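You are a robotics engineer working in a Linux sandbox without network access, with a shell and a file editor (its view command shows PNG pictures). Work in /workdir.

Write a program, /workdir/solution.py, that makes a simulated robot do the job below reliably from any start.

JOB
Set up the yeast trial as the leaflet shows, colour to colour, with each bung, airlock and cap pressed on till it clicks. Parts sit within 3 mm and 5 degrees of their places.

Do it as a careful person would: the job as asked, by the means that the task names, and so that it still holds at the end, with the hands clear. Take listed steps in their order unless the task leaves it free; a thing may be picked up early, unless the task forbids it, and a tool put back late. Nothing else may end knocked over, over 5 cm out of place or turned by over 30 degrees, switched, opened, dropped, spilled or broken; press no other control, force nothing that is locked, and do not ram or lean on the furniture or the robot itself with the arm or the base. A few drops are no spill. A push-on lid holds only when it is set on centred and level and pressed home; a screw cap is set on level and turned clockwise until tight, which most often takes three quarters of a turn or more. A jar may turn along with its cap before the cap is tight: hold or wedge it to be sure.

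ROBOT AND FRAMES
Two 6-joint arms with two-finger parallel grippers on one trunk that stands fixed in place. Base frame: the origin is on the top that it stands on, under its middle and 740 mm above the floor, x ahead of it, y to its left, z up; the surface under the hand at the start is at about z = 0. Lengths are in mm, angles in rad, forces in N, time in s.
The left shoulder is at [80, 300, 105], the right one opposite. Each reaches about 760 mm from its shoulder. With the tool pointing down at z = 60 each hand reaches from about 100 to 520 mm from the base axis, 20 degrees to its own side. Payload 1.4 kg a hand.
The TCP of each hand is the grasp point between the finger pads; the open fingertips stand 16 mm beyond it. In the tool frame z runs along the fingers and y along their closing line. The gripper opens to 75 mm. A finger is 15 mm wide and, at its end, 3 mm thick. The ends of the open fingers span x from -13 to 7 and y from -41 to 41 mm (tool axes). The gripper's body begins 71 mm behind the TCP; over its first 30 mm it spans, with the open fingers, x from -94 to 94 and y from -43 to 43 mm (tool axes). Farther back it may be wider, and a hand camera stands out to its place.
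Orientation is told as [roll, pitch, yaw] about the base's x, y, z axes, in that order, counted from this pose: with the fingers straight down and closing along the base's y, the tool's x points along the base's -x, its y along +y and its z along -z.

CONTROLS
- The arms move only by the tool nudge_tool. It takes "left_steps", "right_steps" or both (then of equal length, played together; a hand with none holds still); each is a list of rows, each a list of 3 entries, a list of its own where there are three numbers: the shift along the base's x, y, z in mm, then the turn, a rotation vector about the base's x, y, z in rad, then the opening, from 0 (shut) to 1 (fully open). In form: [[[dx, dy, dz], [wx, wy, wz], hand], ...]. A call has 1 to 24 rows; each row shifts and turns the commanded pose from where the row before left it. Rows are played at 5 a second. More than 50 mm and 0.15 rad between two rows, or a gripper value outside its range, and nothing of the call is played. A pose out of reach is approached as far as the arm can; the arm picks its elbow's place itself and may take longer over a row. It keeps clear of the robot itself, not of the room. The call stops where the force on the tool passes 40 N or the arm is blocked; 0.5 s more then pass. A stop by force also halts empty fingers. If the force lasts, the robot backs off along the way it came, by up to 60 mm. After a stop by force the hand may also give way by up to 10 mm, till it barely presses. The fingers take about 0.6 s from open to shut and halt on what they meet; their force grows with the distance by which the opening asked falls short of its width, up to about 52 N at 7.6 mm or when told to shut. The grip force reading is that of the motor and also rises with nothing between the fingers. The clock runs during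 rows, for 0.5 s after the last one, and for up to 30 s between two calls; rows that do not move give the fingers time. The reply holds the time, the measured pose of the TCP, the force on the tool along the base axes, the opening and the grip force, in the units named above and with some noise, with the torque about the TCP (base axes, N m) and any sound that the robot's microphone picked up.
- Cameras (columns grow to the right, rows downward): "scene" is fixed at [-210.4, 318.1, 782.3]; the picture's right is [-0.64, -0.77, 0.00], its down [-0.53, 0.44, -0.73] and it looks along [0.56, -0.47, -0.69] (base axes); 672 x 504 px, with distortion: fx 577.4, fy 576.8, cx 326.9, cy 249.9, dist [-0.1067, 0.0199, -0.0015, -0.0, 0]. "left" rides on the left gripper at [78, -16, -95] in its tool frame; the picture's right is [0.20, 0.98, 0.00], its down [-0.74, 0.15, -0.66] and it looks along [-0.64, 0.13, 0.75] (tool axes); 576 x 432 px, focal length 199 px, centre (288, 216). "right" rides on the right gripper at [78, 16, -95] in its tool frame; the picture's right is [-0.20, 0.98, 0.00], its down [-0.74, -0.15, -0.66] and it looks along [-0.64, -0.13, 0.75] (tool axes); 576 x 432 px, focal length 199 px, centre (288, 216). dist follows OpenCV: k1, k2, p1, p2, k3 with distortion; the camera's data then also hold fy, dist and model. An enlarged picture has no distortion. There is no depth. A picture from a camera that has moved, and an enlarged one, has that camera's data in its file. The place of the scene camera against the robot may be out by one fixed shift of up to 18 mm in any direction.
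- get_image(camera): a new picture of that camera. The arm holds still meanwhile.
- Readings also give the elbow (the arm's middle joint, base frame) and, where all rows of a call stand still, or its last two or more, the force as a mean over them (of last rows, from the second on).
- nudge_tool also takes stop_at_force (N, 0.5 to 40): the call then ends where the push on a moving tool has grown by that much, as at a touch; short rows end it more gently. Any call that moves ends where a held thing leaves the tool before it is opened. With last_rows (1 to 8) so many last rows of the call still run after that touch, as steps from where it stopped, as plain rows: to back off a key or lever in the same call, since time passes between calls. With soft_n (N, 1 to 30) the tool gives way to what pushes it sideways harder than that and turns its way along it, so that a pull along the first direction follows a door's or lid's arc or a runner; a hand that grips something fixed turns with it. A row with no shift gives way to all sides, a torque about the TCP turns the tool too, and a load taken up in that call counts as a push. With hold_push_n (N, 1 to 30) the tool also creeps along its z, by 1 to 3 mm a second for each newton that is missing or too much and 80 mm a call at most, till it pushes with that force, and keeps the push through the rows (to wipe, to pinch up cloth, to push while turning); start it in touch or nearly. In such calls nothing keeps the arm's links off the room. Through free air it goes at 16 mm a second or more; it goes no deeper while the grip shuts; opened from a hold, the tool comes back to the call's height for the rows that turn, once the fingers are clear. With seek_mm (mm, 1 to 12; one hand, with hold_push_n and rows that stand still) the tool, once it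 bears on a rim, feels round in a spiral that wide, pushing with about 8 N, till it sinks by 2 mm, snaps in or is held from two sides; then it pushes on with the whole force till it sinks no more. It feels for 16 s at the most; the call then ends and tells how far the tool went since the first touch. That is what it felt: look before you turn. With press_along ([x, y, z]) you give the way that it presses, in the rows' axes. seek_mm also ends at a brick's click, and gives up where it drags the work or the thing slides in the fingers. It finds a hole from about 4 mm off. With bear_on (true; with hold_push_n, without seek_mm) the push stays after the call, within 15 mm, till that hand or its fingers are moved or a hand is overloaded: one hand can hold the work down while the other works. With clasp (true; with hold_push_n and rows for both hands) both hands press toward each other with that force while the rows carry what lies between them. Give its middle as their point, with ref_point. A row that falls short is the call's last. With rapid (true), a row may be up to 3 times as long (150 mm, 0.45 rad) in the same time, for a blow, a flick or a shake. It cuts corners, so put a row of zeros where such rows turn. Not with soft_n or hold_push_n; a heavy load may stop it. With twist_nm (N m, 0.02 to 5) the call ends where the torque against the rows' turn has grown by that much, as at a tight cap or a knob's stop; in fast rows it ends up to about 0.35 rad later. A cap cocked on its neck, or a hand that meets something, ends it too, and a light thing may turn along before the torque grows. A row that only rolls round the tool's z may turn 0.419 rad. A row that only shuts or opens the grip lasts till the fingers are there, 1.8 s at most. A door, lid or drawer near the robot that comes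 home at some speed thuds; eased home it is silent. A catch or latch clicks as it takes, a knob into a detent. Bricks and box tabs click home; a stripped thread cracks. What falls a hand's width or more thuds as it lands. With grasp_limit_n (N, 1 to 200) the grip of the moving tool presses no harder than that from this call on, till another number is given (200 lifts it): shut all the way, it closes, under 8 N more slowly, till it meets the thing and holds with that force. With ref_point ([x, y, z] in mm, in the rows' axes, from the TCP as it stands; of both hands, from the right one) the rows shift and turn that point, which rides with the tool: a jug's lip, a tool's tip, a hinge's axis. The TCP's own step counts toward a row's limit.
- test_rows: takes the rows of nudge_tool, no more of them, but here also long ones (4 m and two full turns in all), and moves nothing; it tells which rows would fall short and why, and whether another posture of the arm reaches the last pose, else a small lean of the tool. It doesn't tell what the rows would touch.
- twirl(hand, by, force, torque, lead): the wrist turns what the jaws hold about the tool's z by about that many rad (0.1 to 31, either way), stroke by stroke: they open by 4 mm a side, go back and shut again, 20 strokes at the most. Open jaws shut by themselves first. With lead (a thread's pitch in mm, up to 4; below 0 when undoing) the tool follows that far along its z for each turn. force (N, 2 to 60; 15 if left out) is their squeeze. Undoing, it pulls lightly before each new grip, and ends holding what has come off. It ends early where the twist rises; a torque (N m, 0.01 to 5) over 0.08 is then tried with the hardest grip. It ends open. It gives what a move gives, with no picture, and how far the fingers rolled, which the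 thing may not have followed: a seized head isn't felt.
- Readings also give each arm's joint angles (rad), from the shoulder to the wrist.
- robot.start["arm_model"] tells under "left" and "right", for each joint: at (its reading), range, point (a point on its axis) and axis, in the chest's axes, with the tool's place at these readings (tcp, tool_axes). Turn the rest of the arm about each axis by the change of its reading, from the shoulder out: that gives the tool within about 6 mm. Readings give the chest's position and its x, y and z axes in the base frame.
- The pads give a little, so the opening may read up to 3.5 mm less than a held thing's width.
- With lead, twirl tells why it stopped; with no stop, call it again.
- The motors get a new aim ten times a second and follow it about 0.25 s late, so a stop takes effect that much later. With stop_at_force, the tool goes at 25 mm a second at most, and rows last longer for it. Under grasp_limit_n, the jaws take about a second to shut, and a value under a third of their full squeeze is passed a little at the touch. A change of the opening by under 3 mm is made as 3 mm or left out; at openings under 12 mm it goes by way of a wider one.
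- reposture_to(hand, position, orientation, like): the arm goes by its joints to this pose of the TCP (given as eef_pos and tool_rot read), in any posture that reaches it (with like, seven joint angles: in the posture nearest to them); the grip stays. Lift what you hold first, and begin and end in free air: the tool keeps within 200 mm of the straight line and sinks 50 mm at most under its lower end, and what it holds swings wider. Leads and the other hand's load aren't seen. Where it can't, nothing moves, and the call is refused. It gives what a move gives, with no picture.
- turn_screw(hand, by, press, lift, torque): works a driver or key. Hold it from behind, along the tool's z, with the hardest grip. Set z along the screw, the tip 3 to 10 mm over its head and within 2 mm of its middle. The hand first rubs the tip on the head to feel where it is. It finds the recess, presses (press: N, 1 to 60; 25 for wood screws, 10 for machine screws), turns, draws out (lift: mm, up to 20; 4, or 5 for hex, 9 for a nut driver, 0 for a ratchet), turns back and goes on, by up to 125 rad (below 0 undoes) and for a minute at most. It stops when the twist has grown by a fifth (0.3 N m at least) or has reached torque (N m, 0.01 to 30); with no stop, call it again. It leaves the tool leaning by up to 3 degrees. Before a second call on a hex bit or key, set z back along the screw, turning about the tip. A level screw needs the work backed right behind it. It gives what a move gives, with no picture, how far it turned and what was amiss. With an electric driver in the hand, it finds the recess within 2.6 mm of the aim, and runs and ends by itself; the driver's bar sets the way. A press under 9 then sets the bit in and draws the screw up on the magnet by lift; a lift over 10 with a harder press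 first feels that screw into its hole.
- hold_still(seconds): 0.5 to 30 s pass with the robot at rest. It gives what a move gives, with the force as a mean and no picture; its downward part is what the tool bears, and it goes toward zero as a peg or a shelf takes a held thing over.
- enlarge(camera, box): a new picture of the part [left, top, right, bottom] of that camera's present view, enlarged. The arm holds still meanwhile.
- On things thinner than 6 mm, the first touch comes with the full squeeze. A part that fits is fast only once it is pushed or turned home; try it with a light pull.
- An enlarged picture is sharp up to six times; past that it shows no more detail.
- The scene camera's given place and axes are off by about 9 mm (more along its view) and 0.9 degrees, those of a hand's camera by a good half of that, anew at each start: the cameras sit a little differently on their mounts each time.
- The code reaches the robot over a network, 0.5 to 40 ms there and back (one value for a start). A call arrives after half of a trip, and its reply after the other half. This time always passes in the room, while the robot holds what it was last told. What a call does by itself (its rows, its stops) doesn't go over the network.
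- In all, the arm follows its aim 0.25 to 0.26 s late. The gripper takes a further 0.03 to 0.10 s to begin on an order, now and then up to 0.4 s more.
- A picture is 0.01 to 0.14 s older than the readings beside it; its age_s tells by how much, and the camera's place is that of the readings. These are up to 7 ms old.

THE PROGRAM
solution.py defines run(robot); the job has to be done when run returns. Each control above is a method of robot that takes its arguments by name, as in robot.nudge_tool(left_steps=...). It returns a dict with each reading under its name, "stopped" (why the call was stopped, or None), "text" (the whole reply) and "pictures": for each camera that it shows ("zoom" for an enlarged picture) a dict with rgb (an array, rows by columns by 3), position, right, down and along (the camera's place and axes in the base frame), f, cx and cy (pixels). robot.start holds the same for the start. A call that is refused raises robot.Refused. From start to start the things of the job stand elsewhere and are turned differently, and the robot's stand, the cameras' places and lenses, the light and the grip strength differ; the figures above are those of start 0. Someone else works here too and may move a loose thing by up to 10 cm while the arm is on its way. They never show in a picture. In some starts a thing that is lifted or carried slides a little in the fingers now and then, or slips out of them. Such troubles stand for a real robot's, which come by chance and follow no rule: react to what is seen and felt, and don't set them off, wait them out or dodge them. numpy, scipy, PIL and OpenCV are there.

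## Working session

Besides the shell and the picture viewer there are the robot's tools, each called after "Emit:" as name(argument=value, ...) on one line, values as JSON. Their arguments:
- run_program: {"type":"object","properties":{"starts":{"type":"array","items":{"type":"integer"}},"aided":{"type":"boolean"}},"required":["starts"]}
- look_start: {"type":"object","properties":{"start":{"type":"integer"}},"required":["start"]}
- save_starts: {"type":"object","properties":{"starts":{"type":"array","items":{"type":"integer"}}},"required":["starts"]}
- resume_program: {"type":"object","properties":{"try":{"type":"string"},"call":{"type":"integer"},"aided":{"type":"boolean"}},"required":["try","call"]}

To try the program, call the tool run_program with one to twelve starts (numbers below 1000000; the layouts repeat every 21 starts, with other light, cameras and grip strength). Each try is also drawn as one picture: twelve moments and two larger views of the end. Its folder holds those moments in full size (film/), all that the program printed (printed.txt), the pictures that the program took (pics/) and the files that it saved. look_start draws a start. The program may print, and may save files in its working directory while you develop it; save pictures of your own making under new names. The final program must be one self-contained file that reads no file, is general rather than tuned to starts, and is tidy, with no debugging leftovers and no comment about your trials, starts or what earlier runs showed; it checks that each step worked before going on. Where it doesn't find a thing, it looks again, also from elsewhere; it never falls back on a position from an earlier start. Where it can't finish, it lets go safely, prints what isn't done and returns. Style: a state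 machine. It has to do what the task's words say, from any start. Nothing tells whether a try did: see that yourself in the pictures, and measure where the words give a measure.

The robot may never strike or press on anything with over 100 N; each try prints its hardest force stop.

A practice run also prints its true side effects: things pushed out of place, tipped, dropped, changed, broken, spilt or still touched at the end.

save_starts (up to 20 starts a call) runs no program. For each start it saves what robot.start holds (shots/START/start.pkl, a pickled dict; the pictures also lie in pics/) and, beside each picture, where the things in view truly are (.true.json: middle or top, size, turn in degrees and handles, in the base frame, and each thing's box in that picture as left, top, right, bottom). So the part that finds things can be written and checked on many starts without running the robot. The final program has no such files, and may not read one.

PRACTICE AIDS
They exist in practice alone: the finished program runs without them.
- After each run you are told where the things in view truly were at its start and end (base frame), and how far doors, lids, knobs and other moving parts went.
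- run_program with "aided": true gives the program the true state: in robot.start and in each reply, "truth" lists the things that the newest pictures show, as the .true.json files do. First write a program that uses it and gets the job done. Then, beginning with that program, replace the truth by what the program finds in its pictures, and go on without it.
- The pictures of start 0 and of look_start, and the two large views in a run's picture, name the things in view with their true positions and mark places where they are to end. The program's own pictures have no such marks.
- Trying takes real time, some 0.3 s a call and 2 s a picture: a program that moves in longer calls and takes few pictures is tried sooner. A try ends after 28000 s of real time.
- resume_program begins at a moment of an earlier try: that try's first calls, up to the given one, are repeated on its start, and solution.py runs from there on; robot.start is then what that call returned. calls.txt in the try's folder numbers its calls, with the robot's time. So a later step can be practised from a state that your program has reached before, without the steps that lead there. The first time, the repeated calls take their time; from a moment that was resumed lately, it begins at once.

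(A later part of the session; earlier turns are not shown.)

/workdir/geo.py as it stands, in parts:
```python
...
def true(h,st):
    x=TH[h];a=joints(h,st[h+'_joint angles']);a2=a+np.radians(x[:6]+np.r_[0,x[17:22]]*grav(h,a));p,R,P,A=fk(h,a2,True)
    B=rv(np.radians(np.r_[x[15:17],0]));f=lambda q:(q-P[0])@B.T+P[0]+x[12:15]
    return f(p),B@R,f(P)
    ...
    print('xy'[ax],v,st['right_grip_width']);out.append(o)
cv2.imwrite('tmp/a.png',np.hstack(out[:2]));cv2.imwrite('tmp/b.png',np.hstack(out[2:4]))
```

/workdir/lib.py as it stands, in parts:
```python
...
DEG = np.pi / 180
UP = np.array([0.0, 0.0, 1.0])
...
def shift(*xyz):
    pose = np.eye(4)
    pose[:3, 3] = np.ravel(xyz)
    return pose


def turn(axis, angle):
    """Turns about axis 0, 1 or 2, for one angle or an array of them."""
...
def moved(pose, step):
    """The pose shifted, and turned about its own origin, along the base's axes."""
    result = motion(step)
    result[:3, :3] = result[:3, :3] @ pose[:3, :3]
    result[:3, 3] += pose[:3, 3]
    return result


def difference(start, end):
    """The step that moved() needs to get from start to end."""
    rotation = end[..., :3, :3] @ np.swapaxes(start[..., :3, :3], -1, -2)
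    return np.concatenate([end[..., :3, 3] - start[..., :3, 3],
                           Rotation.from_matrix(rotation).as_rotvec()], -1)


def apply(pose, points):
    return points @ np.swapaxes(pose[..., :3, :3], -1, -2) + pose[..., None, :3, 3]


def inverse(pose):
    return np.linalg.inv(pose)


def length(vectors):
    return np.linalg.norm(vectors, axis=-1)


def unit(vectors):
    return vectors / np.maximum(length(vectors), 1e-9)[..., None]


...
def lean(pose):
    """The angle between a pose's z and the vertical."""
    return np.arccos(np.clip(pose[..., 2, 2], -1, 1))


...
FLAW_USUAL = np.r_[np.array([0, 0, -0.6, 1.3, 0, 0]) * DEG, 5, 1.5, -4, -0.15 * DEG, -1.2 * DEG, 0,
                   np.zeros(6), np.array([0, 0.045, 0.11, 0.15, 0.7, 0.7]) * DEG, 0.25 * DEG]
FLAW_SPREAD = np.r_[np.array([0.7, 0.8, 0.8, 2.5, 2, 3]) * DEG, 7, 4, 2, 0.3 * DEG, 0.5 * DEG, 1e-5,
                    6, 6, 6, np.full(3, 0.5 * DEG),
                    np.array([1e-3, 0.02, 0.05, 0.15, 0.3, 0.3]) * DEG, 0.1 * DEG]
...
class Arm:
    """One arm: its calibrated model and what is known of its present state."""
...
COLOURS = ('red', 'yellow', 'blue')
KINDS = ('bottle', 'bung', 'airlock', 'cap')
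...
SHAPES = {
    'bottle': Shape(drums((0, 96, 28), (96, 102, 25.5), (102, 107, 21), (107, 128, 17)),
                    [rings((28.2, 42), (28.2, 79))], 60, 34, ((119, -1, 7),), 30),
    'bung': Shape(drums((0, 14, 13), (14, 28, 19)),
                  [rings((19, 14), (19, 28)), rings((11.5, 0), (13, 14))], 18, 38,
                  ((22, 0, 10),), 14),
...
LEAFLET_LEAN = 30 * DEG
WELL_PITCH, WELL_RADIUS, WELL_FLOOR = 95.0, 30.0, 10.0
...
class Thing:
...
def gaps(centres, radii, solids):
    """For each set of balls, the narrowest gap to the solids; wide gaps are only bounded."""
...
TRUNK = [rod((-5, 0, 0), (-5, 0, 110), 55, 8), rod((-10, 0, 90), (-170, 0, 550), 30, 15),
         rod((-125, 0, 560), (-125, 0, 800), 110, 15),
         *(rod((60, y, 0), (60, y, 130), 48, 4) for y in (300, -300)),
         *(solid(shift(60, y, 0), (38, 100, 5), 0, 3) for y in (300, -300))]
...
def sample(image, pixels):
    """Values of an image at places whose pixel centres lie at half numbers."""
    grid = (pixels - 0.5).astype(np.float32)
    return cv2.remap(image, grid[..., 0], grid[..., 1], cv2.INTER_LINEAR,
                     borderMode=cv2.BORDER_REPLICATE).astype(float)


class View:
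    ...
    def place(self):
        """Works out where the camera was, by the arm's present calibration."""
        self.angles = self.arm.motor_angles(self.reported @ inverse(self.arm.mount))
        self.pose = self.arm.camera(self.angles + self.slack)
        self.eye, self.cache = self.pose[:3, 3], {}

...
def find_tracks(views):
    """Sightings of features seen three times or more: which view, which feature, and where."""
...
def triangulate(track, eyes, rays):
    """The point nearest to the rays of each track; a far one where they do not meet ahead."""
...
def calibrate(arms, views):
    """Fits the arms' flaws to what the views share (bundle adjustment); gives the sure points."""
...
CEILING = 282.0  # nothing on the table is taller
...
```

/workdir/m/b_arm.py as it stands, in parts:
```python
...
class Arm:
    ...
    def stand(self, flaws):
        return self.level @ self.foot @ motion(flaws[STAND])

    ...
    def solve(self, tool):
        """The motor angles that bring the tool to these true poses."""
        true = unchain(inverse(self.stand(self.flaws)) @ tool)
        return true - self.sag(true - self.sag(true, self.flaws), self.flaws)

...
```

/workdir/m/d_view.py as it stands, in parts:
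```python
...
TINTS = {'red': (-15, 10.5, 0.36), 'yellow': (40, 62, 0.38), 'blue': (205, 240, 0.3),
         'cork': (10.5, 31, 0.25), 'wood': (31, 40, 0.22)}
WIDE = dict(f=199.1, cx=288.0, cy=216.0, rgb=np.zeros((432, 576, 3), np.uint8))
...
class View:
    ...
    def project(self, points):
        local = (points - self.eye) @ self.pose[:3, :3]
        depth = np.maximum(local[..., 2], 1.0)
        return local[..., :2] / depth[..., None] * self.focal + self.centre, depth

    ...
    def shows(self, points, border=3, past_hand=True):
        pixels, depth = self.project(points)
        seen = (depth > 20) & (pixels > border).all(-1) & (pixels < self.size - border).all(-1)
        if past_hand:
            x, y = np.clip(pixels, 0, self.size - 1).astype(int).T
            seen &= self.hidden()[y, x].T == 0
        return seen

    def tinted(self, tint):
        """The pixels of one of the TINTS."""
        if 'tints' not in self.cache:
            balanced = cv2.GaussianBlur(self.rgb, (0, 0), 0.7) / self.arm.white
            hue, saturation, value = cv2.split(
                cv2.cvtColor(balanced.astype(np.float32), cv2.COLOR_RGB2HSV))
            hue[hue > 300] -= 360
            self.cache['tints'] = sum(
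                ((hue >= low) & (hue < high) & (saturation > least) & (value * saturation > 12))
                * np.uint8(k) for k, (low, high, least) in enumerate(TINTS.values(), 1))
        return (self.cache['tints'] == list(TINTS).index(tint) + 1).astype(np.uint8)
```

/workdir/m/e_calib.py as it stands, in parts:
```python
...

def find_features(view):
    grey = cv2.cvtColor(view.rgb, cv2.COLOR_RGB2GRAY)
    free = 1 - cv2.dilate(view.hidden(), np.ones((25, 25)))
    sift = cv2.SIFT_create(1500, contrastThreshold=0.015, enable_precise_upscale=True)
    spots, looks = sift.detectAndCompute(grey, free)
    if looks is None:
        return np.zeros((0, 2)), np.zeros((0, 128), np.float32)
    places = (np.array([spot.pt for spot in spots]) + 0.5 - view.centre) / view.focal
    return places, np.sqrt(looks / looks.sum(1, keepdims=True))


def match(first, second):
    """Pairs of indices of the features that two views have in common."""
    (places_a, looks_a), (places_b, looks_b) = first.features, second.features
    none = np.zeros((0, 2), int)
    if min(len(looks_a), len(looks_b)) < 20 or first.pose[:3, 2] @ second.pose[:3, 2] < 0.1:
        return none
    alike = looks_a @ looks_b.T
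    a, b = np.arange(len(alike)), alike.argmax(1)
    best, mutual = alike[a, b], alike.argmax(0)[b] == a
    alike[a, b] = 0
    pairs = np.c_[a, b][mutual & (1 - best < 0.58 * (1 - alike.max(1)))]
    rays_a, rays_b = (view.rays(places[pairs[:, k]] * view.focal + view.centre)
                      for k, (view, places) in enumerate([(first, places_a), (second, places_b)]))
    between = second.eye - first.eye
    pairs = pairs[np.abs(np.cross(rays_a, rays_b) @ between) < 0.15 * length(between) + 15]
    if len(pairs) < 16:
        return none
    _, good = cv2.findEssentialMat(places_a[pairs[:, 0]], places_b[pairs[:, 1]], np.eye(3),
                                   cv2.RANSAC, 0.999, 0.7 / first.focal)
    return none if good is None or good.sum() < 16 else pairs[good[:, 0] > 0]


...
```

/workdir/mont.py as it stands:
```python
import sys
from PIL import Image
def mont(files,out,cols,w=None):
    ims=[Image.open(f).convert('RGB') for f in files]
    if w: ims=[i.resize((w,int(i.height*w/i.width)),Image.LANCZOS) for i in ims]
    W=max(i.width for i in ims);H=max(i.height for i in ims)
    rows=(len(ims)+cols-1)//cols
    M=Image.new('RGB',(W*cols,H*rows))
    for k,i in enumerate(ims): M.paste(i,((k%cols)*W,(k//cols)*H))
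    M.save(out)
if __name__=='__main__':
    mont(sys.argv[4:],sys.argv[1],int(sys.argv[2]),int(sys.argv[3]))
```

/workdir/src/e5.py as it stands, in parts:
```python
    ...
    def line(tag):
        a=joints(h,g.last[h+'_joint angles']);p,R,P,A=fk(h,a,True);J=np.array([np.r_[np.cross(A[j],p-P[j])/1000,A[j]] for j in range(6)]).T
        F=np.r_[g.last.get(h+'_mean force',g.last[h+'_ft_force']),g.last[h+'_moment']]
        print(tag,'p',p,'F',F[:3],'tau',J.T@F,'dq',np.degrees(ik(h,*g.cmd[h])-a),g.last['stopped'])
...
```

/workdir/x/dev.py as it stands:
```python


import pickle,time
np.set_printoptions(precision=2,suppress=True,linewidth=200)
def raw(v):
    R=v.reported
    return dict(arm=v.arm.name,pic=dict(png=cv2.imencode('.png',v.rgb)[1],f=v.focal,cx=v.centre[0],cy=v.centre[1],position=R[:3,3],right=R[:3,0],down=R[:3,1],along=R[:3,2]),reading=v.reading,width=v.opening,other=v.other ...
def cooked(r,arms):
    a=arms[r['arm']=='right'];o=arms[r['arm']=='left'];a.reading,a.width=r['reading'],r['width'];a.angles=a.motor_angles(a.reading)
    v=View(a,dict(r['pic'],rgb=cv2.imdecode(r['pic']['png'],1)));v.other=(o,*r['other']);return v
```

```bash
cd /workdir && cat > tmp/dv.py <<'E'
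from lib import *
exec(open('x/dev.py').read())
import glob,json,sys
def load(run):
    d=pickle.load(open(run+'/survey.pkl','rb'));arms=[Arm(h,d['start']) for h in ('left','right')]
    return d,arms,[cooked(r,arms) for r in d['views']]
def truth(s):
    T={}
    for f in glob.glob(f'shots/{s%21}/pics/*.true.json'):
        for t in json.load(open(f))['things']: T[t['name'].replace('trial ','').replace('dust ','')]=t
    return T
E
cat > tmp/t4.py <<'E'
from dv import *
D={'left':[],'right':[]}
for run in sorted(glob.glob('runs/008_*')):
    d,arms,V=load(run)
    for h in ('left','right'):
        L=[l for l in d['lag'] if l[0]==h];mv=np.array([l[3]-l[1] for l in L]);lag=np.array([l[2]-l[3] for l in L])/DEG
        o=[]
        for j in range(6):
            m=abs(mv[:,j])>.03;A=np.c_[np.sign(mv[m,j]),np.ones(m.sum())];x=np.linalg.lstsq(A,lag[m,j],rcond=None)[0];o.append((x[0],x[1],(lag[m,j]-A@x).std()))
        o=np.array(o).T;print(run[-8:],h,'band',o[0],'off',o[1],'res',o[2])
run='runs/008_start8';d,arms,V=load(run)
from mont import mont
mont(sorted(glob.glob(run+'/pics/*t.png'))[2:],'tmp/a.png',6,330)
for a in arms:
    own=[v for v in V if v.arm is a];a.mount=moved(a.mount,np.mean([difference(a.mount,inverse(v.reading)@v.reported) for v in own],0))
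    for v in own: v.place()
t=time.time();find_tracks(V);print(time.time()-t);X=calibrate(arms,V);print(time.time()-t,len(X))
for a in arms: print((a.flaws-FLAW_USUAL)/FLAW_SPREAD)
print(np.array([v.slack for v in V]).std(0)/DEG)
E
./py tmp/t4.py
```

```text
8_start0 left band [-0.13  0.09 -0.01  0.32  0.52  0.66] off [-0.25 -0.01  0.16 -0.3   0.07 -0.09] res [0.37 0.5  0.87 0.85 0.23 0.19]
8_start0 right band [-0.    0.13 -0.02  0.78  0.61  0.51] off [-0.02  0.26 -0.31 -0.03  0.04 -0.09] res [0.2  0.27 0.53 0.34 0.2  0.21]
_start11 left band [ 0.1   0.06 -0.03  0.65  0.71  0.73] off [ 0.07 -0.07  0.23 -0.35 -0.03 -0.09] res [0.23 0.39 0.77 0.5  0.29 0.24]
_start11 right band [0.04 0.2  0.13 0.61 0.78 0.72] off [-0.   -0.03  0.03 -0.09 -0.01 -0.01] res [0.13 0.19 0.38 0.56 0.21 0.26]
_start14 left band [0.15 0.03 0.33 0.85 0.62 0.71] off [ 0.09  0.01  0.02 -0.31 -0.17  0.05] res [0.3  0.29 0.44 0.57 0.33 0.43]
_start14 right band [ 0.04 -0.03  0.16  0.75  0.66  0.65] off [ 0.13  0.14 -0.18  0.08 -0.16 -0.04] res [0.15 0.28 0.38 0.39 0.24 0.2 ]
_start18 left band [0.02 0.35 0.18 0.63 0.69 0.61] off [-0.06  0.17 -0.17  0.05  0.02 -0.03] res [0.19 0.34 0.89 0.33 0.17 0.27]
_start18 right band [ 0.02 -0.02 -0.28  0.57  0.7   0.52] off [-0.06 -0.08  0.18  0.02  0.02 -0.06] res [0.12 0.31 0.54 0.49 0.26 0.29]
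_start19 left band [ 0.13  0.12 -0.05  0.37  0.57  0.56] off [ 0.11 -0.02  0.11 -0.13 -0.24  0.14] res [0.31 0.23 0.37 0.57 0.49 0.3 ]
_start19 right band [ 0.06  0.04 -0.11  0.55  0.63  0.56] off [-0.06  0.08  0.07 -0.45  0.04 -0.01] res [0.19 0.4  0.7  0.3  0.15 0.24]
8_start8 left band [ 0.07 -0.06 -0.07  0.4   0.6   0.49] off [ 0.02  0.04 -0.07  0.02 -0.22 -0.05] res [0.14 0.34 0.52 0.44 0.36 0.21]
8_start8 right band [0.   0.24 0.24 0.71 0.65 0.75] off [-0.12  0.07  0.01 -0.4   0.12 -0.12] res [0.15 0.26 0.48 0.75 0.22 0.34]
4.656024217605591
BA 26 569 0.19 0.93 [43, 45, 31, 67, 71, 85, 64, 36, 49, 144, 34, 0, 0, 80, 111, 56, 112, 130, 50, 119, 82, 173, 144, 132, 30, 84]
6.637296915054321 154
[ 0.48  0.45  0.19 -0.28 -0.52 -0.98  0.81  0.38 -0.15  0.2   0.43  0.    0.35 -0.71 -0.17 -0.09 -0.58 -0.8   0.   -0.33 -0.44  0.31  0.01  0.33  0.16]
[ 0.35  0.62  0.07 -1.78 -0.17 -0.68 -0.81 -0.38  0.15  0.03 -0.43  0.    0.63 -0.43  0.34 -0.41 -0.12 -0.4   0.    0.26  0.14  1.85  1.12 -1.11  0.07]
[0.05 0.03 0.03 0.05 0.11 0.1 ]
```

View /workdir/tmp/a.png

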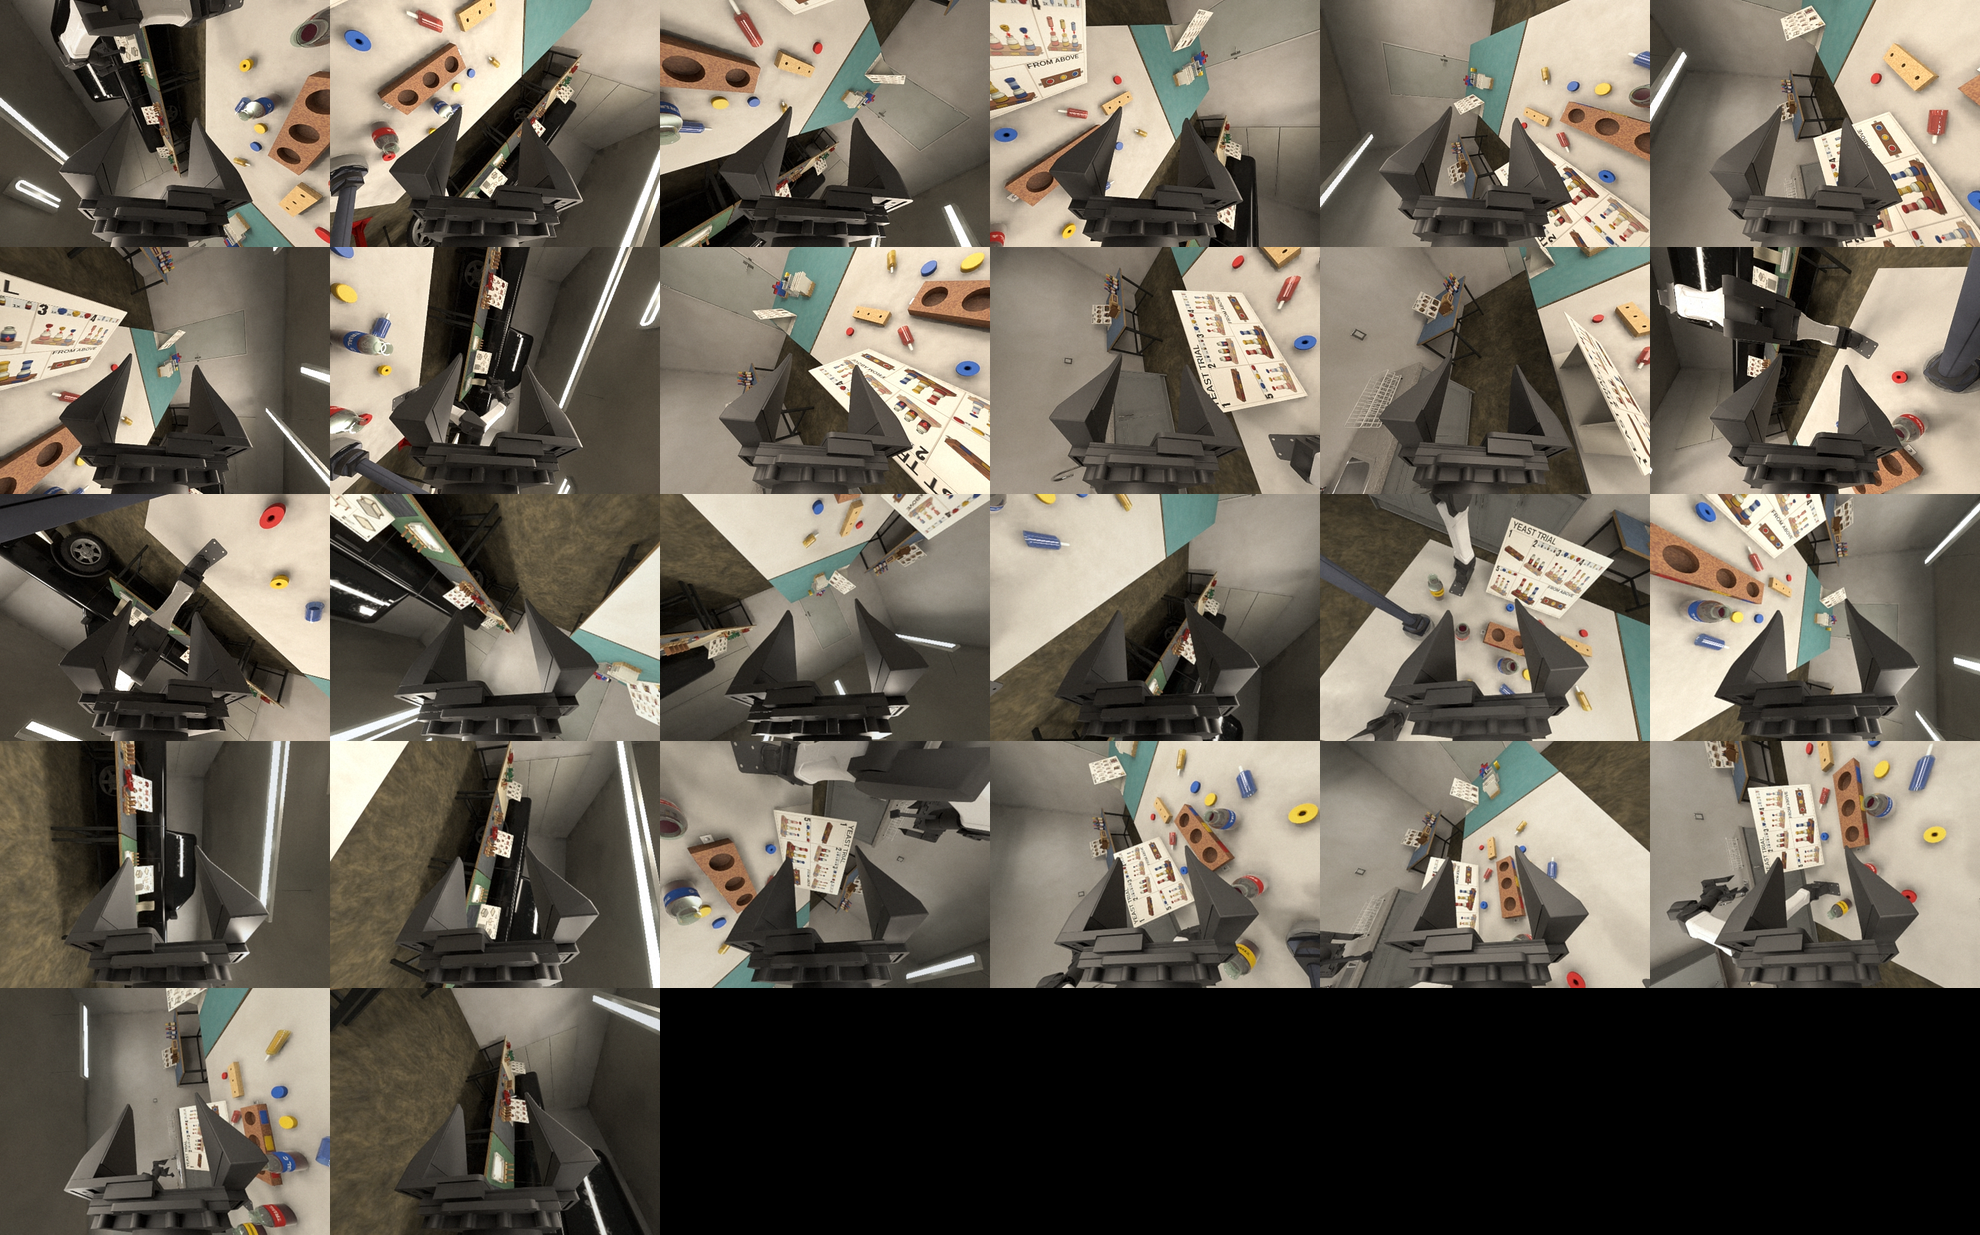

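```bash
cd /workdir && python3 - <<'E'
s=open('m/e_calib.py').read()
a=s.index('def find_features');b=s.index('def match')
s=s[:a]+'''def find_features(view):
    """Features, found in a conformal copy of the picture so that its rim is not stretched."""
    def flatten(pixels):
        bent = (pixels - (330, 270)) / (3 * view.focal)
        return 2 * bent / (1 - (bent * bent).sum(-1, keepdims=True))

    source = flatten(np.indices((540, 660))[::-1].transpose(1, 2, 0)) * view.focal + view.centre
    grey = sample(np.sqrt(cv2.cvtColor(view.rgb, cv2.COLOR_RGB2GRAY) * np.float32(255)), source)
    hidden = cv2.dilate(view.hidden(), np.ones((21, 21)))
    free = (sample(hidden, source) == 0) & (np.abs(source - view.centre) < view.centre - 4).all(-1)
    sift = cv2.SIFT_create(2000, contrastThreshold=0.012, enable_precise_upscale=True)
    spots, looks = sift.detectAndCompute(grey.astype(np.uint8), free.astype(np.uint8))
    if looks is None:
        return np.zeros((0, 2)), np.zeros((0, 128), np.float32)
    places = flatten(np.array([spot.pt for spot in spots]))
    return places, np.sqrt(looks / looks.sum(1, keepdims=True))


'''+s[b:]
open('m/e_calib.py','w').write(s)
E
cat > tmp/t4.py <<'E'
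from dv import *
for run in sorted(glob.glob('runs/008_*')):
    d,arms,V=load(run)
    for a in arms:
        own=[v for v in V if v.arm is a];a.mount=moved(a.mount,np.mean([difference(a.mount,inverse(v.reading)@v.reported) for v in own],0))
        for v in own: v.place()
    t=time.time();find_tracks(V);t1=time.time()-t;X=calibrate(arms,V);print(run,t1,time.time()-t,len(X),np.mean([len(v.features[0]) for v in V]))
E
./py tmp/t4.py
```

```text
BA 26 984 0.18 0.93 [120, 210, 159, 229, 311, 113, 129, 124, 5, 52, 164, 167, 145, 73, 197, 160, 304, 59, 83, 284, 74, 56, 207, 8, 138, 208]
runs/008_start0 8.241762161254883 10.124557256698608 415 1043.0384615384614
BA 26 1286 0.16 0.96 [60, 175, 341, 476, 449, 158, 179, 278, 29, 25, 444, 199, 178, 111, 109, 292, 50, 82, 149, 71, 225, 51, 387, 308, 63, 349]
runs/008_start11 5.4901299476623535 6.884989023208618 539 1122.9615384615386
BA 26 1042 0.18 0.93 [91, 156, 117, 222, 111, 198, 222, 105, 174, 145, 217, 166, 101, 178, 8, 169, 251, 141, 124, 47, 183, 222, 134, 205, 138, 147]
runs/008_start14 6.627210378646851 8.61777925491333 382 934.1923076923077
BA 26 760 0.18 0.93 [66, 123, 66, 102, 147, 91, 78, 83, 39, 76, 106, 121, 111, 56, 176, 90, 260, 85, 94, 257, 61, 40, 141, 4, 182, 147]
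runs/008_start18 5.459714412689209 6.639352560043335 323 1012.8076923076923
BA 26 1135 0.17 0.94 [272, 107, 80, 115, 107, 197, 226, 305, 138, 177, 50, 9, 36, 58, 322, 140, 188, 478, 64, 100, 132, 366, 303, 337, 102, 42]
runs/008_start19 4.4771974086761475 5.768182754516602 583 878.6538461538462
BA 26 1100 0.18 0.93 [124, 139, 137, 154, 210, 164, 184, 76, 155, 211, 91, 34, 21, 123, 246, 110, 228, 274, 95, 173, 199, 314, 232, 260, 93, 106]
runs/008_start8 7.496338367462158 9.395158052444458 282 1149.4615384615386
```

```bash
cd /workdir && python3 - <<'E'
s=open('m/d_view.py').read()
a=s.index('    def tinted')
s=s[:a]+'''    def tinted(self, tint):
        """The pixels of one of the TINTS."""
        if tint not in self.cache:
            balanced = cv2.GaussianBlur(self.rgb, (0, 0), 0.7) / self.arm.white
            hue, saturation, value = cv2.split(
                cv2.cvtColor(balanced.astype(np.float32), cv2.COLOR_RGB2HSV))
            hue[hue > 300] -= 360
            strong = value * saturation > 12
            for name, (low, high, least) in TINTS.items():
                self.cache[name] = np.packbits((hue >= low) & (hue < high) & (saturation > least)
                                               & strong, axis=1)
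        return np.unpackbits(self.cache[tint], axis=1)


def table_white(views):
    """The colour that a camera gives to the table, the largest bright thing in its pictures."""
    pixels = np.vstack([view.rgb[::4, ::4].reshape(-1, 3) for view in views]).astype(float)
    pixels = pixels[pixels.max(1) < 245]
    bright = pixels[pixels.min(1) > np.percentile(pixels.min(1), 80)]
    return np.median(bright / bright.mean(1, keepdims=True), 0)


def outline(thing, pose, view):
    """Points round the coloured part of a thing as a view sees it, and the way out at each."""
    polygons = []
    for piece in thing.shape.coloured:
        points = apply(pose, piece)
        if thing.kind == 'bottle':
            facing = ((view.eye - points[:48]) * apply(pose - shift(pose[:3, 3]) + np.eye(4),
                                                       piece[:48] * (1, 1, 0))).sum(1) > 0
            arc = np.roll(np.arange(48), -np.argmin(facing))
            order = np.r_[arc[facing[arc]], 48 + arc[facing[arc]][::-1]]
        else:
            order = cv2.convexHull(view.project(points)[0].astype(np.float32), returnPoints=False)
        polygons.append(points[order.ravel()])
    flats = [view.project(polygon)[0] for polygon in polygons]
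    points, normals = np.zeros((0, 3)), np.zeros((0, 2))
    for polygon, flat in zip(polygons, flats):
        if len(flat) < 3:
            continue
        sides = np.roll(flat, -1, 0) - flat
        run = np.r_[0, np.cumsum(length(sides))]
        along = np.linspace(0, run[-1], int(np.clip(run[-1] / 2, 12, 160)), endpoint=False)
        side = np.searchsorted(run, along, 'right') - 1
        share = ((along - run[side]) / length(sides)[side])[:, None]
        spots = polygon[side] * (1 - share) + np.roll(polygon, -1, 0)[side] * share
        sense = np.sign(cv2.contourArea(flat.astype(np.float32), oriented=True))
        outside = np.ones(len(spots), bool)
        for rival in (each.astype(np.float32) for each in flats if each is not flat):
            outside &= [cv2.pointPolygonTest(rival, pixel, True) < -0.5
                        for pixel in view.project(spots)[0].tolist()]
        points = np.vstack([points, spots[outside]])
        normals = np.vstack([normals, sense * unit(sides[side, ::-1] * (1, -1))[outside]])
    return points, normals


def find_edges(view, tint, pixels, normals, reach):
    """How far along each normal the tint ends, in pixels; NaN where it does not."""
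    step = max(0.5, reach / 12)
    offsets = step * np.arange(-int(reach / step) - 5, int(reach / step) + 6)
    probes = pixels[:, None] + offsets[:, None] * normals[:, None]
    inside, rgb = sample(view.tinted(tint) * np.uint8(255), probes) / 255, sample(view.rgb, probes)
    contrast = np.pad(length(rgb[:, 2:] - rgb[:, :-2]), ((0, 0), (1, 1)))
    ends = ((inside[:, :-10] + inside[:, 2:-8]) * (2 - inside[:, 8:-2] - inside[:, 10:])) / 4
    worth = (ends > 0.45) * ends * contrast[:, 5:-5] * (1 - 0.4 * np.abs(offsets[5:-5]) / reach)
    near = worth.argmax(1)[:, None] + np.arange(2, 9)
    weights = np.take_along_axis(contrast, near, 1) ** 2 + 1e-6
    return np.where(worth.max(1) > 3, (offsets[near] * weights).sum(1) / weights.sum(1), np.nan)


def fit(thing, views, spread, reaches=(6, 3, 1.5, 1), pose=None):
    """Moves a thing's outline onto the edges in the views.

    spread is how far its middle may be off along, and about, the base's axes; reaches are how far
    edges are sought in each round. Gives the pose and the share of the outline that was found.
    """
    start = (thing.pose if pose is None else pose) @ shift(0, 0, thing.shape.middle)
    middle, stiffness = start, np.maximum(spread, 1e-5) ** -2.0
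    for reach in reaches:
        pose = middle @ shift(0, 0, -thing.shape.middle)
        normal, pull = np.diag(stiffness), -stiffness * difference(start, middle)
        found = sought = 0.0
        for view in views:
            points, normals = outline(thing, pose, view)
            seen = view.shows(points, past_hand=thing is not view.arm.held)
            if seen.sum() < 8:
                continue
            pixels, depth = view.project(points[seen])
            normals, scale = normals[seen], view.focal / depth.mean()
            offsets = find_edges(view, thing.colour, pixels, normals, max(1.5, reach * scale))
            share = seen.mean() / seen.sum()
            found += share * (np.abs(offsets) < max(0.8, 0.7 * scale)).sum()
            sought += share * seen.sum()
            inward = -(normals * (pixels - view.centre)).sum(1) / view.focal
            by_shift = np.c_[normals, inward] @ view.pose[:3, :3].T * (view.focal / depth)[:, None]
            slopes = np.c_[by_shift, np.cross(points[seen] - middle[:3, 3], by_shift)]
            weights = np.nan_to_num(1 / (1 + (offsets / max(0.5, reach * scale / 3)) ** 2) ** 2)
            weights *= 30 * share / max(0.3, 0.1 * scale) ** 2
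            normal = normal + slopes.T @ (slopes * weights[:, None])
            pull = pull + slopes.T @ (np.nan_to_num(offsets) * weights)
        middle = moved(middle, np.linalg.solve(normal, pull))
    return middle @ shift(0, 0, -thing.shape.middle), found / max(sought, 0.5)

'''
s=s.replace("'wood': (31, 40, 0.22)","'wood': (27, 44, 0.22)")
s=s.replace("""            facing = ((view.eye - points[:48]) * apply(pose - shift(pose[:3, 3]) + np.eye(4),
                                                       piece[:48] * (1, 1, 0))).sum(1) > 0
""","""            facing = ((apply(inverse(pose), view.eye) - piece[:48]) * piece[:48])[:, :2].sum(1) > 0
""")
open('m/d_view.py','w').write(s)
E
cat > m/f_find.py <<'E'

# ---------------------------------------------------------------- finding things

ON_TABLE = np.array([30, 30, 2, 0, 0, 0.5])
ANYHOW = np.array([30, 30, 30, 0.5, 0.5, 0.5])
SEARCH = (16, 12, 8, 5, 3, 1.5, 1)
REACH = 800.0


def table_grid(step):
    x, y = np.meshgrid(np.arange(-80, 860, step), np.arange(-800, 600, step))
    return np.stack([x, y, 0 * x], -1).astype(float)


def in_reach(points):
    return np.hypot(points[..., 0] - 60, np.abs(points[..., 1]) - 300) < REACH


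def find_leaflet(points):
    """The leaflet, as the leaning plane that holds the most features."""
    points = points[in_reach(points) & (points[:, 2] > 15) & (points[:, 2] < CEILING)]
    best = (0, None, None)
    for yaw in np.arange(-120, 120, 0.5) * DEG:
        face = turn(2, yaw) @ turn(1, LEAFLET_LEAN - np.pi / 2)
        local = points @ face[:3, :3]
        alike = np.abs(local[:, 2] - local[:, 2:]) < 3
        if alike.size and alike.sum(1).max() > best[0]:
            best = (alike.sum(1).max(), face, local[alike[alike.sum(1).argmax()]])
    count, face, local = best
    if count < 15:
        return None
    local = local[np.abs(local[:, 1] - np.median(local[:, 1])) < 420]
    low, high = np.sort(local[:, 1])[[1, -2]]
    depth = np.median(local[:, 2])
    centre = ((CEILING / 2 - 9 - face[2, 2] * depth) / face[2, 0], (low + high) / 2, depth)
    print('leaflet', count, round(high - low))  # DEV
    return Thing('leaflet', 'white', face @ shift(centre))


def best_views(thing, views, count):
    """The nearest of the views that show most of the thing."""
    points = apply(thing.pose, thing.shape.coloured[0])
    worth = [view.shows(points).mean() ** 2 * view.focal / length(view.eye - thing.middle)
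             for view in views]
    return [views[k] for k in np.argsort(worth)[::-1][:count] if worth[k] > 0.02]


def find_block(kind, tint, views, taken=()):
    """The rack or the stand, as the place where the views agree that its top face lies."""
    _, high, long, wide, _ = SHAPES[kind].solids[0]
    grid = table_grid(5) + high * UP
    votes, voters = np.zeros((2,) + grid.shape[:2])
    for view in views:
        seen = view.shows(grid.reshape(-1, 3)).reshape(votes.shape) & in_reach(grid)
        votes += seen * sample(view.tinted(tint), view.project(grid)[0])
        voters += seen
    agreed = (votes / (voters + 0.5)) ** 2
    for thing in taken:
        local = np.abs(apply(inverse(thing.pose), grid))
        agreed[(local[..., :2] < np.add(thing.shape.solids[0][2:4], 8)).all(-1)] = 0
    best, around = (0.0, None), np.indices((81, 81))[::-1].transpose(1, 2, 0) * 5.0 - 200
    for yaw in np.arange(0, 180, 3) * DEG:
        beyond = (np.abs(around @ turn(2, yaw)[:2, :2]) - (long, wide)).max(-1)
        score = cv2.filter2D(agreed, -1, ((beyond < 0) * 2.0 - (beyond < 15)) / (beyond < 0).sum())
        if score.max() > best[0]:
            best = (score.max(), shift(*grid.reshape(-1, 3)[score.argmax(), :2], 0) @ turn(2, yaw))
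    if best[0] < 0.12:
        return None
    thing = Thing(kind, tint, best[1])
    thing.pose, score = fit(thing, best_views(thing, views, 10), ON_TABLE, SEARCH[2:])
    print(kind, round(best[0], 2), round(score, 2))  # DEV
    return thing


def find_wells(rack, views):
    """The pose of a bottle in each well, by the colour of the label in front of the well."""
    places = (-WELL_PITCH, 0, WELL_PITCH)
    votes = np.zeros((3, 3))
    for (k, place), side, view in itertools.product(enumerate(places), (-1, 1), views):
        face = side * rack.shape.solids[0][3]
        label = apply(rack.pose, np.array([(place + x, face, 21) for x in (-14, -7, 0, 7, 14)]))
        if side * unit(view.eye - label[2]) @ rack.pose[:3, 1] > 0.25 and view.shows(label).all():
            pixels = view.project(label)[0][None]
            votes[k] += [sample(view.tinted(colour), pixels).mean() for colour in COLOURS]
    order = max(itertools.permutations(range(3)), key=lambda order: votes[range(3), order].sum())
    print('labels', votes.round(1).tolist())  # DEV
    if np.sort(votes[range(3), order])[1] < 0.9:
        return None
    return {COLOURS[colour]: rack.pose @ shift(place, 0, WELL_FLOOR)
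            for place, colour in zip(places, order)}


def coloured_spots(views, colour):
    """Places where blobs of a colour, of about the size of a part, meet in several views."""
    blobs = []
    for k, view in enumerate(views):
        mask = cv2.morphologyEx(view.tinted(colour), cv2.MORPH_CLOSE, np.ones((3, 3)))
        _, _, stats, centres = cv2.connectedComponentsWithStats(mask)
        for area, ray in zip(stats[1:, 4], view.rays(centres[1:] + 0.5)):
            if area > 20 and ray[2] < 0.1:
                span = np.sqrt(area * (ray @ view.pose[:3, 2]) ** 3) / view.focal
                blobs.append((k, span, *view.eye, *ray))
    if len(blobs) < 2:
        return []
    source, spans, eyes, rays = np.split(np.array(blobs), [1, 2, 5], axis=1)
    pairs = np.argwhere((source < source.T) & (rays @ rays.T < np.cos(6 * DEG)))
    if not len(pairs):
        return []
    points = triangulate(np.arange(pairs.size) // 2, eyes[pairs.ravel()], rays[pairs.ravel()])
    points = points[in_reach(points) & (points[:, 2] > -12) & (points[:, 2] < 240)]
    depth = points @ rays.T - (eyes * rays).sum(1)
    miss = np.sqrt(np.maximum(cdist(points, eyes) ** 2 - depth**2, 0))
    size = depth * spans.T
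    support = np.maximum(1 - (miss / 14) ** 2, 0) * (size > 19) * (size < 62)
    spots = []
    while len(points) and len(spots) < 14 and support.sum(1).max() > 1.2:
        best = support.sum(1).argmax()
        spots.append(points[best])
        support[:, support[best] > 0] = 0
        support[length(points - points[best]) < 28] = 0
    return spots


def resting_height(shape, pose):
    """How high the lowest point of a round part lies."""
    return min(pose[2, 3] + z * pose[2, 2] - solid[4] * np.sin(lean(pose))
               for solid in shape.solids for z in solid[:2])


def guesses(kind, spot, usual):
    """Poses in which a part may be at a spot, each with how far it may be off."""
    shape = SHAPES[kind]
    leans = (90 * (kind == 'airlock'),) if usual else (0, 45, 90, 135, 180)
    for angle in leans:
        for yaw in range(0, 360, 30) if angle % 180 else (0,):
            pose = shift(spot) @ turn(2, yaw * DEG) @ turn(1, angle * DEG) @ shift(0, 0, -shape.middle)
            height = resting_height(shape, pose)
            if usual and abs(height) < 18:
                yield shift(0, 0, -height) @ pose, ON_TABLE
            elif not usual and height > -18:
                yield pose, ANYHOW


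def stem_contrast(airlock, pose, views):
    """How much the place of an airlock's white stem stands out from what is beside it."""
    total = 0.0
    for view in views:
        stem = apply(pose, np.linspace((0, 0, 4), (0, 0, 17), 6))
        aside = 8 * unit(np.cross(pose[:3, 2], view.eye - stem[0]))
        probes = np.array([stem + aside * k for k in (-1, -0.25, 0.25, 1)])
        if view.shows(probes.reshape(-1, 3), past_hand=airlock is not view.arm.held).all():
            grey = sample(view.rgb, view.project(probes)[0]).min(-1).mean(1)
            total += np.clip((grey[1:3].max() - grey[[0, 3]].mean()) / (grey.mean() + 10), -0.1, 0.25)
    return total / max(len(views), 1)


def identify(kind, colour, spot, views, usual):
    """The best fit of a kind of part at a spot: its score and the part."""
    tried = []
    for pose, spread in guesses(kind, spot, usual):
        part = Thing(kind, colour, pose)
        near = best_views(part, views, 6)
        part.pose, score = fit(part, near[:3], spread, SEARCH[:5])
        tried.append((score, len(tried), part, near, spread))
    fits = [(0.0, None)]
    for _, _, part, near, spread in sorted(tried, reverse=True)[:2]:
        for flip in (0, np.pi) if kind == 'airlock' else (0,):
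            middle = shift(0, 0, part.shape.middle)
            pose, score = fit(part, near, spread, pose=part.pose @ middle @ turn(1, flip) @ inverse(middle))
            score += stem_contrast(part, pose, near) if kind == 'airlock' else 0
            fits.append((score * (len(near) > 1), Thing(kind, colour, pose)))
    return max(fits, key=lambda each: each[0])


def find_parts(views, colour, kinds, known):
    """Those parts of these kinds and this colour that the views show, apart from known things."""
    spots, found = coloured_spots(views, colour), []
    for usual in (True, False):
        solids = TRUNK + [each for thing in [*known, *found] for each in thing.solids()
                          if thing.colour == colour or thing.kind not in KINDS]
        free = [spot for spot in spots if gaps(spot[None, None], 0, solids)[0] > 7]
        fits = [identify(kind, colour, spot, views, usual) for spot in free
                for kind in set(kinds) - {part.kind for part in found}]
        print(colour, usual, [(part.kind, *part.middle.round().tolist(), round(float(score), 2)) for score, part in fits if score > 0.3])  # DEV
        for score, part in sorted(fits, key=lambda each: -each[0]):
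            if score > 0.55 and all(part.kind != rival.kind and length(part.middle - rival.middle) > 28
                                    for rival in found):
                found.append(part)
    return found

E
cat > tmp/t5.py <<'E'
from dv import *
for run in sys.argv[1:]:
    d,arms,V=load(run);T=truth(int(run.split('start')[1]));print(run)
    for a in arms:
        own=[v for v in V if v.arm is a];a.mount=moved(a.mount,np.mean([difference(a.mount,inverse(v.reading)@v.reported) for v in own],0));a.white=table_white(own)
        for v in own: v.place()
    t=time.time();X=calibrate(arms,V);print(time.time()-t)
    lf=find_leaflet(X);print(lf.pose[:3,3],T.get('leaflet',{}).get('centre'))
    rack=find_block('rack','cork',V);stand=find_block('stand','wood',V,[rack]);print(rack.pose[:3,3],stand.pose[:3,3],T['airlock stand']['centre']);find_wells(rack,V);print(time.time()-t)
    P=[]
    for c in COLOURS: P+=find_parts(V,c,KINDS,[lf,rack,stand])
    print(time.time()-t,len(P))
    for p in P:
        if str(p) in T: print('  ',p,apply(p.pose,np.array([[0,0,p.shape.height/2]]))[0]-T[str(p)]['centre'],np.degrees(np.arctan2(-p.pose[1,2],-p.pose[0,2])).round() if p.kind=='airlock' else '',T[str(p)]['yaw'] if p.kind=='airlock' else '',end=';')
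    print()
    for v in V: v.features=None;v.matches={}
    pickle.dump((arms,V,[lf,rack,stand]+P),open(run+'/found.pkl','wb'))
E
./py tmp/t5.py runs/008_start0 runs/008_start18
```

```text
runs/008_start0
BA 26 984 0.18 0.93 [120, 210, 159, 229, 311, 113, 129, 124, 5, 52, 164, 167, 145, 73, 197, 160, 304, 59, 83, 284, 74, 56, 207, 8, 138, 208]
8.35666561126709
leaflet 391 378
[ 635.47 -174.86  132.  ] [657.0, -184.0, 133.0]
rack 0.81 0.46
stand 0.73 0.89
[ 370.14 -198.09    0.62] [ 450.22 -490.36   -0.96] [450.0, -490.0, 14.0]
labels [[0.0, 0.0, 2.0], [0.0, 2.0, 0.0], [3.0, 0.0, 0.0]]
9.480246782302856
red True [('bung', 480.0, -286.0, 5.0, 0.73), ('cap', 481.0, -288.0, 6.0, 0.93), ('airlock', 256.0, 116.0, 19.0, 0.32), ('bung', 251.0, 101.0, 16.0, 0.98), ('cap', 252.0, 100.0, 16.0, 0.39), ('airlock', 201.0, -272.0, 16.0, 0.84)]
red False []
yellow True [('airlock', 522.0, -578.0, 12.0, 0.38), ('bung', 515.0, -564.0, 5.0, 0.8), ('cap', 516.0, -565.0, 6.0, 0.91), ('bung', 661.0, 112.0, 16.0, 0.85), ('cap', 663.0, 112.0, 15.0, 0.55), ('airlock', 254.0, -385.0, 14.0, 0.7)]
yellow False [('bottle', 189.0, -105.0, 56.0, 0.36)]
blue True [('airlock', 479.0, 28.0, 18.0, 0.33), ('bung', 488.0, 14.0, 17.0, 1.0), ('cap', 488.0, 14.0, 17.0, 0.48), ('airlock', 143.0, -402.0, 13.0, 0.37), ('bung', 143.0, -386.0, 6.0, 0.61), ('cap', 142.0, -387.0, 6.0, 0.83), ('airlock', 136.0, -521.0, 13.0, 0.59), ('bottle', 492.0, 103.0, 59.0, 0.76)]
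blue False []
12.792962312698364 10
   red bung [ 4.32  0.91 -2.16]  ;   red cap [ 0.76 -0.51 -1.83]  ;   red airlock [ 0.99 -0.21 -1.1 ] -3.0 -2.0;   yellow cap [-0.39 -1.03 -2.21]  ;   yellow bung [ 5.29 -0.79 -2.19]  ;   yellow airlock [ 1.08  1.2  -2.65] -98.0 -98.0;   blue bung [ 2.79 -0.62 -1.32]  ;   blue bottle [ 3.71 -0.12 -1.43]  ;   blue airlock [-0.07  0.28 -4.02] -154.0 -154.0;
runs/008_start18
BA 26 760 0.18 0.93 [66, 123, 66, 102, 147, 91, 78, 83, 39, 76, 106, 121, 111, 56, 176, 90, 260, 85, 94, 257, 61, 40, 141, 4, 182, 147]
5.338031768798828
leaflet 286 385
[ 605.86 -264.1   132.  ] [623.0, -280.0, 133.0]
rack 0.7 0.41
stand 0.75 0.88
[ 375.12 -194.07    1.68] [ 457.42 -486.94   -0.93] [450.0, -490.0, 14.0]
labels [[0.0, 0.0, 3.0], [0.0, 2.0, 0.0], [4.0, 0.0, 0.0]]
6.34928560256958
red True [('airlock', 359.0, -405.0, 12.0, 0.65), ('airlock', 218.0, 92.0, 20.0, 0.32), ('bung', 219.0, 76.0, 17.0, 0.98), ('cap', 220.0, 77.0, 15.0, 0.33), ('airlock', 148.0, -595.0, 9.0, 0.31), ('bung', 163.0, -595.0, 5.0, 0.62), ('cap', 163.0, -595.0, 7.0, 0.9)]
red False []
yellow True [('airlock', 245.0, -612.0, 13.0, 0.38), ('bung', 245.0, -597.0, 5.0, 0.76), ('cap', 245.0, -597.0, 7.0, 0.95), ('bottle', 482.0, -148.0, 59.0, 0.78), ('airlock', 240.0, -203.0, 21.0, 0.31), ('bung', 232.0, -189.0, 17.0, 0.87), ('cap', 233.0, -190.0, 18.0, 0.5)]
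yellow False [('airlock', 391.0, -278.0, 47.0, 0.38)]
blue True [('airlock', 599.0, -16.0, 19.0, 0.32), ('bung', 600.0, 0.0, 17.0, 1.0), ('cap', 602.0, -0.0, 17.0, 0.55), ('airlock', 397.0, -633.0, 16.0, 1.03), ('bung', 398.0, -631.0, 18.0, 0.35), ('airlock', 270.0, -351.0, 15.0, 0.32), ('bung', 264.0, -337.0, 10.0, 0.55), ('cap', 265.0, -339.0, 8.0, 0.98)]
blue False []
9.910014152526855 9
   red bung [ 5.8   2.49 -1.34]  ;   red cap [ 6.83  1.8  -0.91]  ;   red airlock [ 7.08  2.44 -5.03] -128.0 -128.0;   yellow cap [ 6.64  3.02 -1.13]  ;   yellow bung [ 6.04  3.02 -0.72]  ;   yellow bottle [ 6.31  4.1  -1.1 ]  ;   blue airlock [ 7.19  1.06 -1.03] -17.0 -16.0;   blue bung [ 6.32  4.17 -0.66]  ;
```

```bash
cd /workdir && cat >> tmp/dv.py <<'E'
def crop(thing,v,size=300,pose=None,tint=True,reach=3):
    pose=thing.pose if pose is None else pose
    P,N=outline(thing,pose,v)
    if len(P)==0: return np.zeros((size,size,3),'u1')
    px,dep=v.project(P);c=(px.min(0)+px.max(0))/2;h=np.ptp(px,axis=0).max()*.7+4;s=size/2/h
    M=np.array([[s,0,size/2-(c[0]-.5)*s],[0,s,size/2-(c[1]-.5)*s]]);img=cv2.warpAffine(v.rgb[...,::-1],M,(size,size),flags=cv2.INTER_CUBIC)
    if tint: m=cv2.warpAffine(v.tinted(thing.colour)*255,M,(size,size))>127;img[cv2.morphologyEx(m.astype('u1'),cv2.MORPH_GRADIENT,np.ones((2,2)))>0]=(255,255,0)
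    off=find_edges(v,thing.colour,px,N,max(1.5,reach*v.focal/dep.mean()));seen=v.shows(P,past_hand=thing is not v.arm.held)
    for p,n,o,k in zip(px,N,off,seen):
        cv2.circle(img,((p-c)*s+size/2).astype(int).tolist(),1,(0,255,0) if k else (0,90,0),-1)
        if o==o: cv2.circle(img,((p+n*o-c)*s+size/2).astype(int).tolist(),1,(255,0,255),-1)
    return img
def sheet(ims,cols,f='tmp/a.png'):
    ims=list(ims);ims+=[ims[0]*0]*(-len(ims)%cols);cv2.imwrite(f,np.vstack([np.hstack(ims[i:i+cols]) for i in range(0,len(ims),cols)]))
E
cat > tmp/t6.py <<'E'
from dv import *
arms,V,P=pickle.load(open('runs/008_start0/found.pkl','rb'));T=truth(0);D={str(p):p for p in P};ims=[]
for c in ('red','yellow'):
    t=Thing('bottle',c,shift(*T[c+' bottle']['centre'][:2],0)@shift(2.5,0,-1.5));ims+=[crop(t,v) for v in best_views(t,V,6)]
for n in ('blue airlock','cork rack'):
    ims+=[crop(D[n],v) for v in best_views(D[n],V,6)]
sheet(ims,6)
r=D['cork rack'];out=[]
for z in (40,10):
  g=np.stack(np.meshgrid(np.arange(-170,170,.25),np.arange(-60,60,.25)),-1);G=apply(r.pose,np.dstack([g,np.full(g.shape[:2],z)]))
  S=[sample(v.rgb,v.project(G)[0]) for v in best_views(r,V,5)];im=np.median(S,0)[...,::-1].astype('u1').copy()
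  for k in range(-160,170,20): cv2.line(im,((k+170)*4,0),((k+170)*4,12),(0,0,255));cv2.putText(im,str(k),((k+170)*4-12,26),0,.4,(0,0,255))
  for k in (-95,0,95): cv2.circle(im,((k+170)*4,240),120,(0,255,0))
  cv2.rectangle(im,(110,70),(1250,410),(0,255,0));out.append(im)
cv2.imwrite('tmp/b.png',np.vstack(out))
E
./py tmp/t6.py
```

```text
(no output)
```

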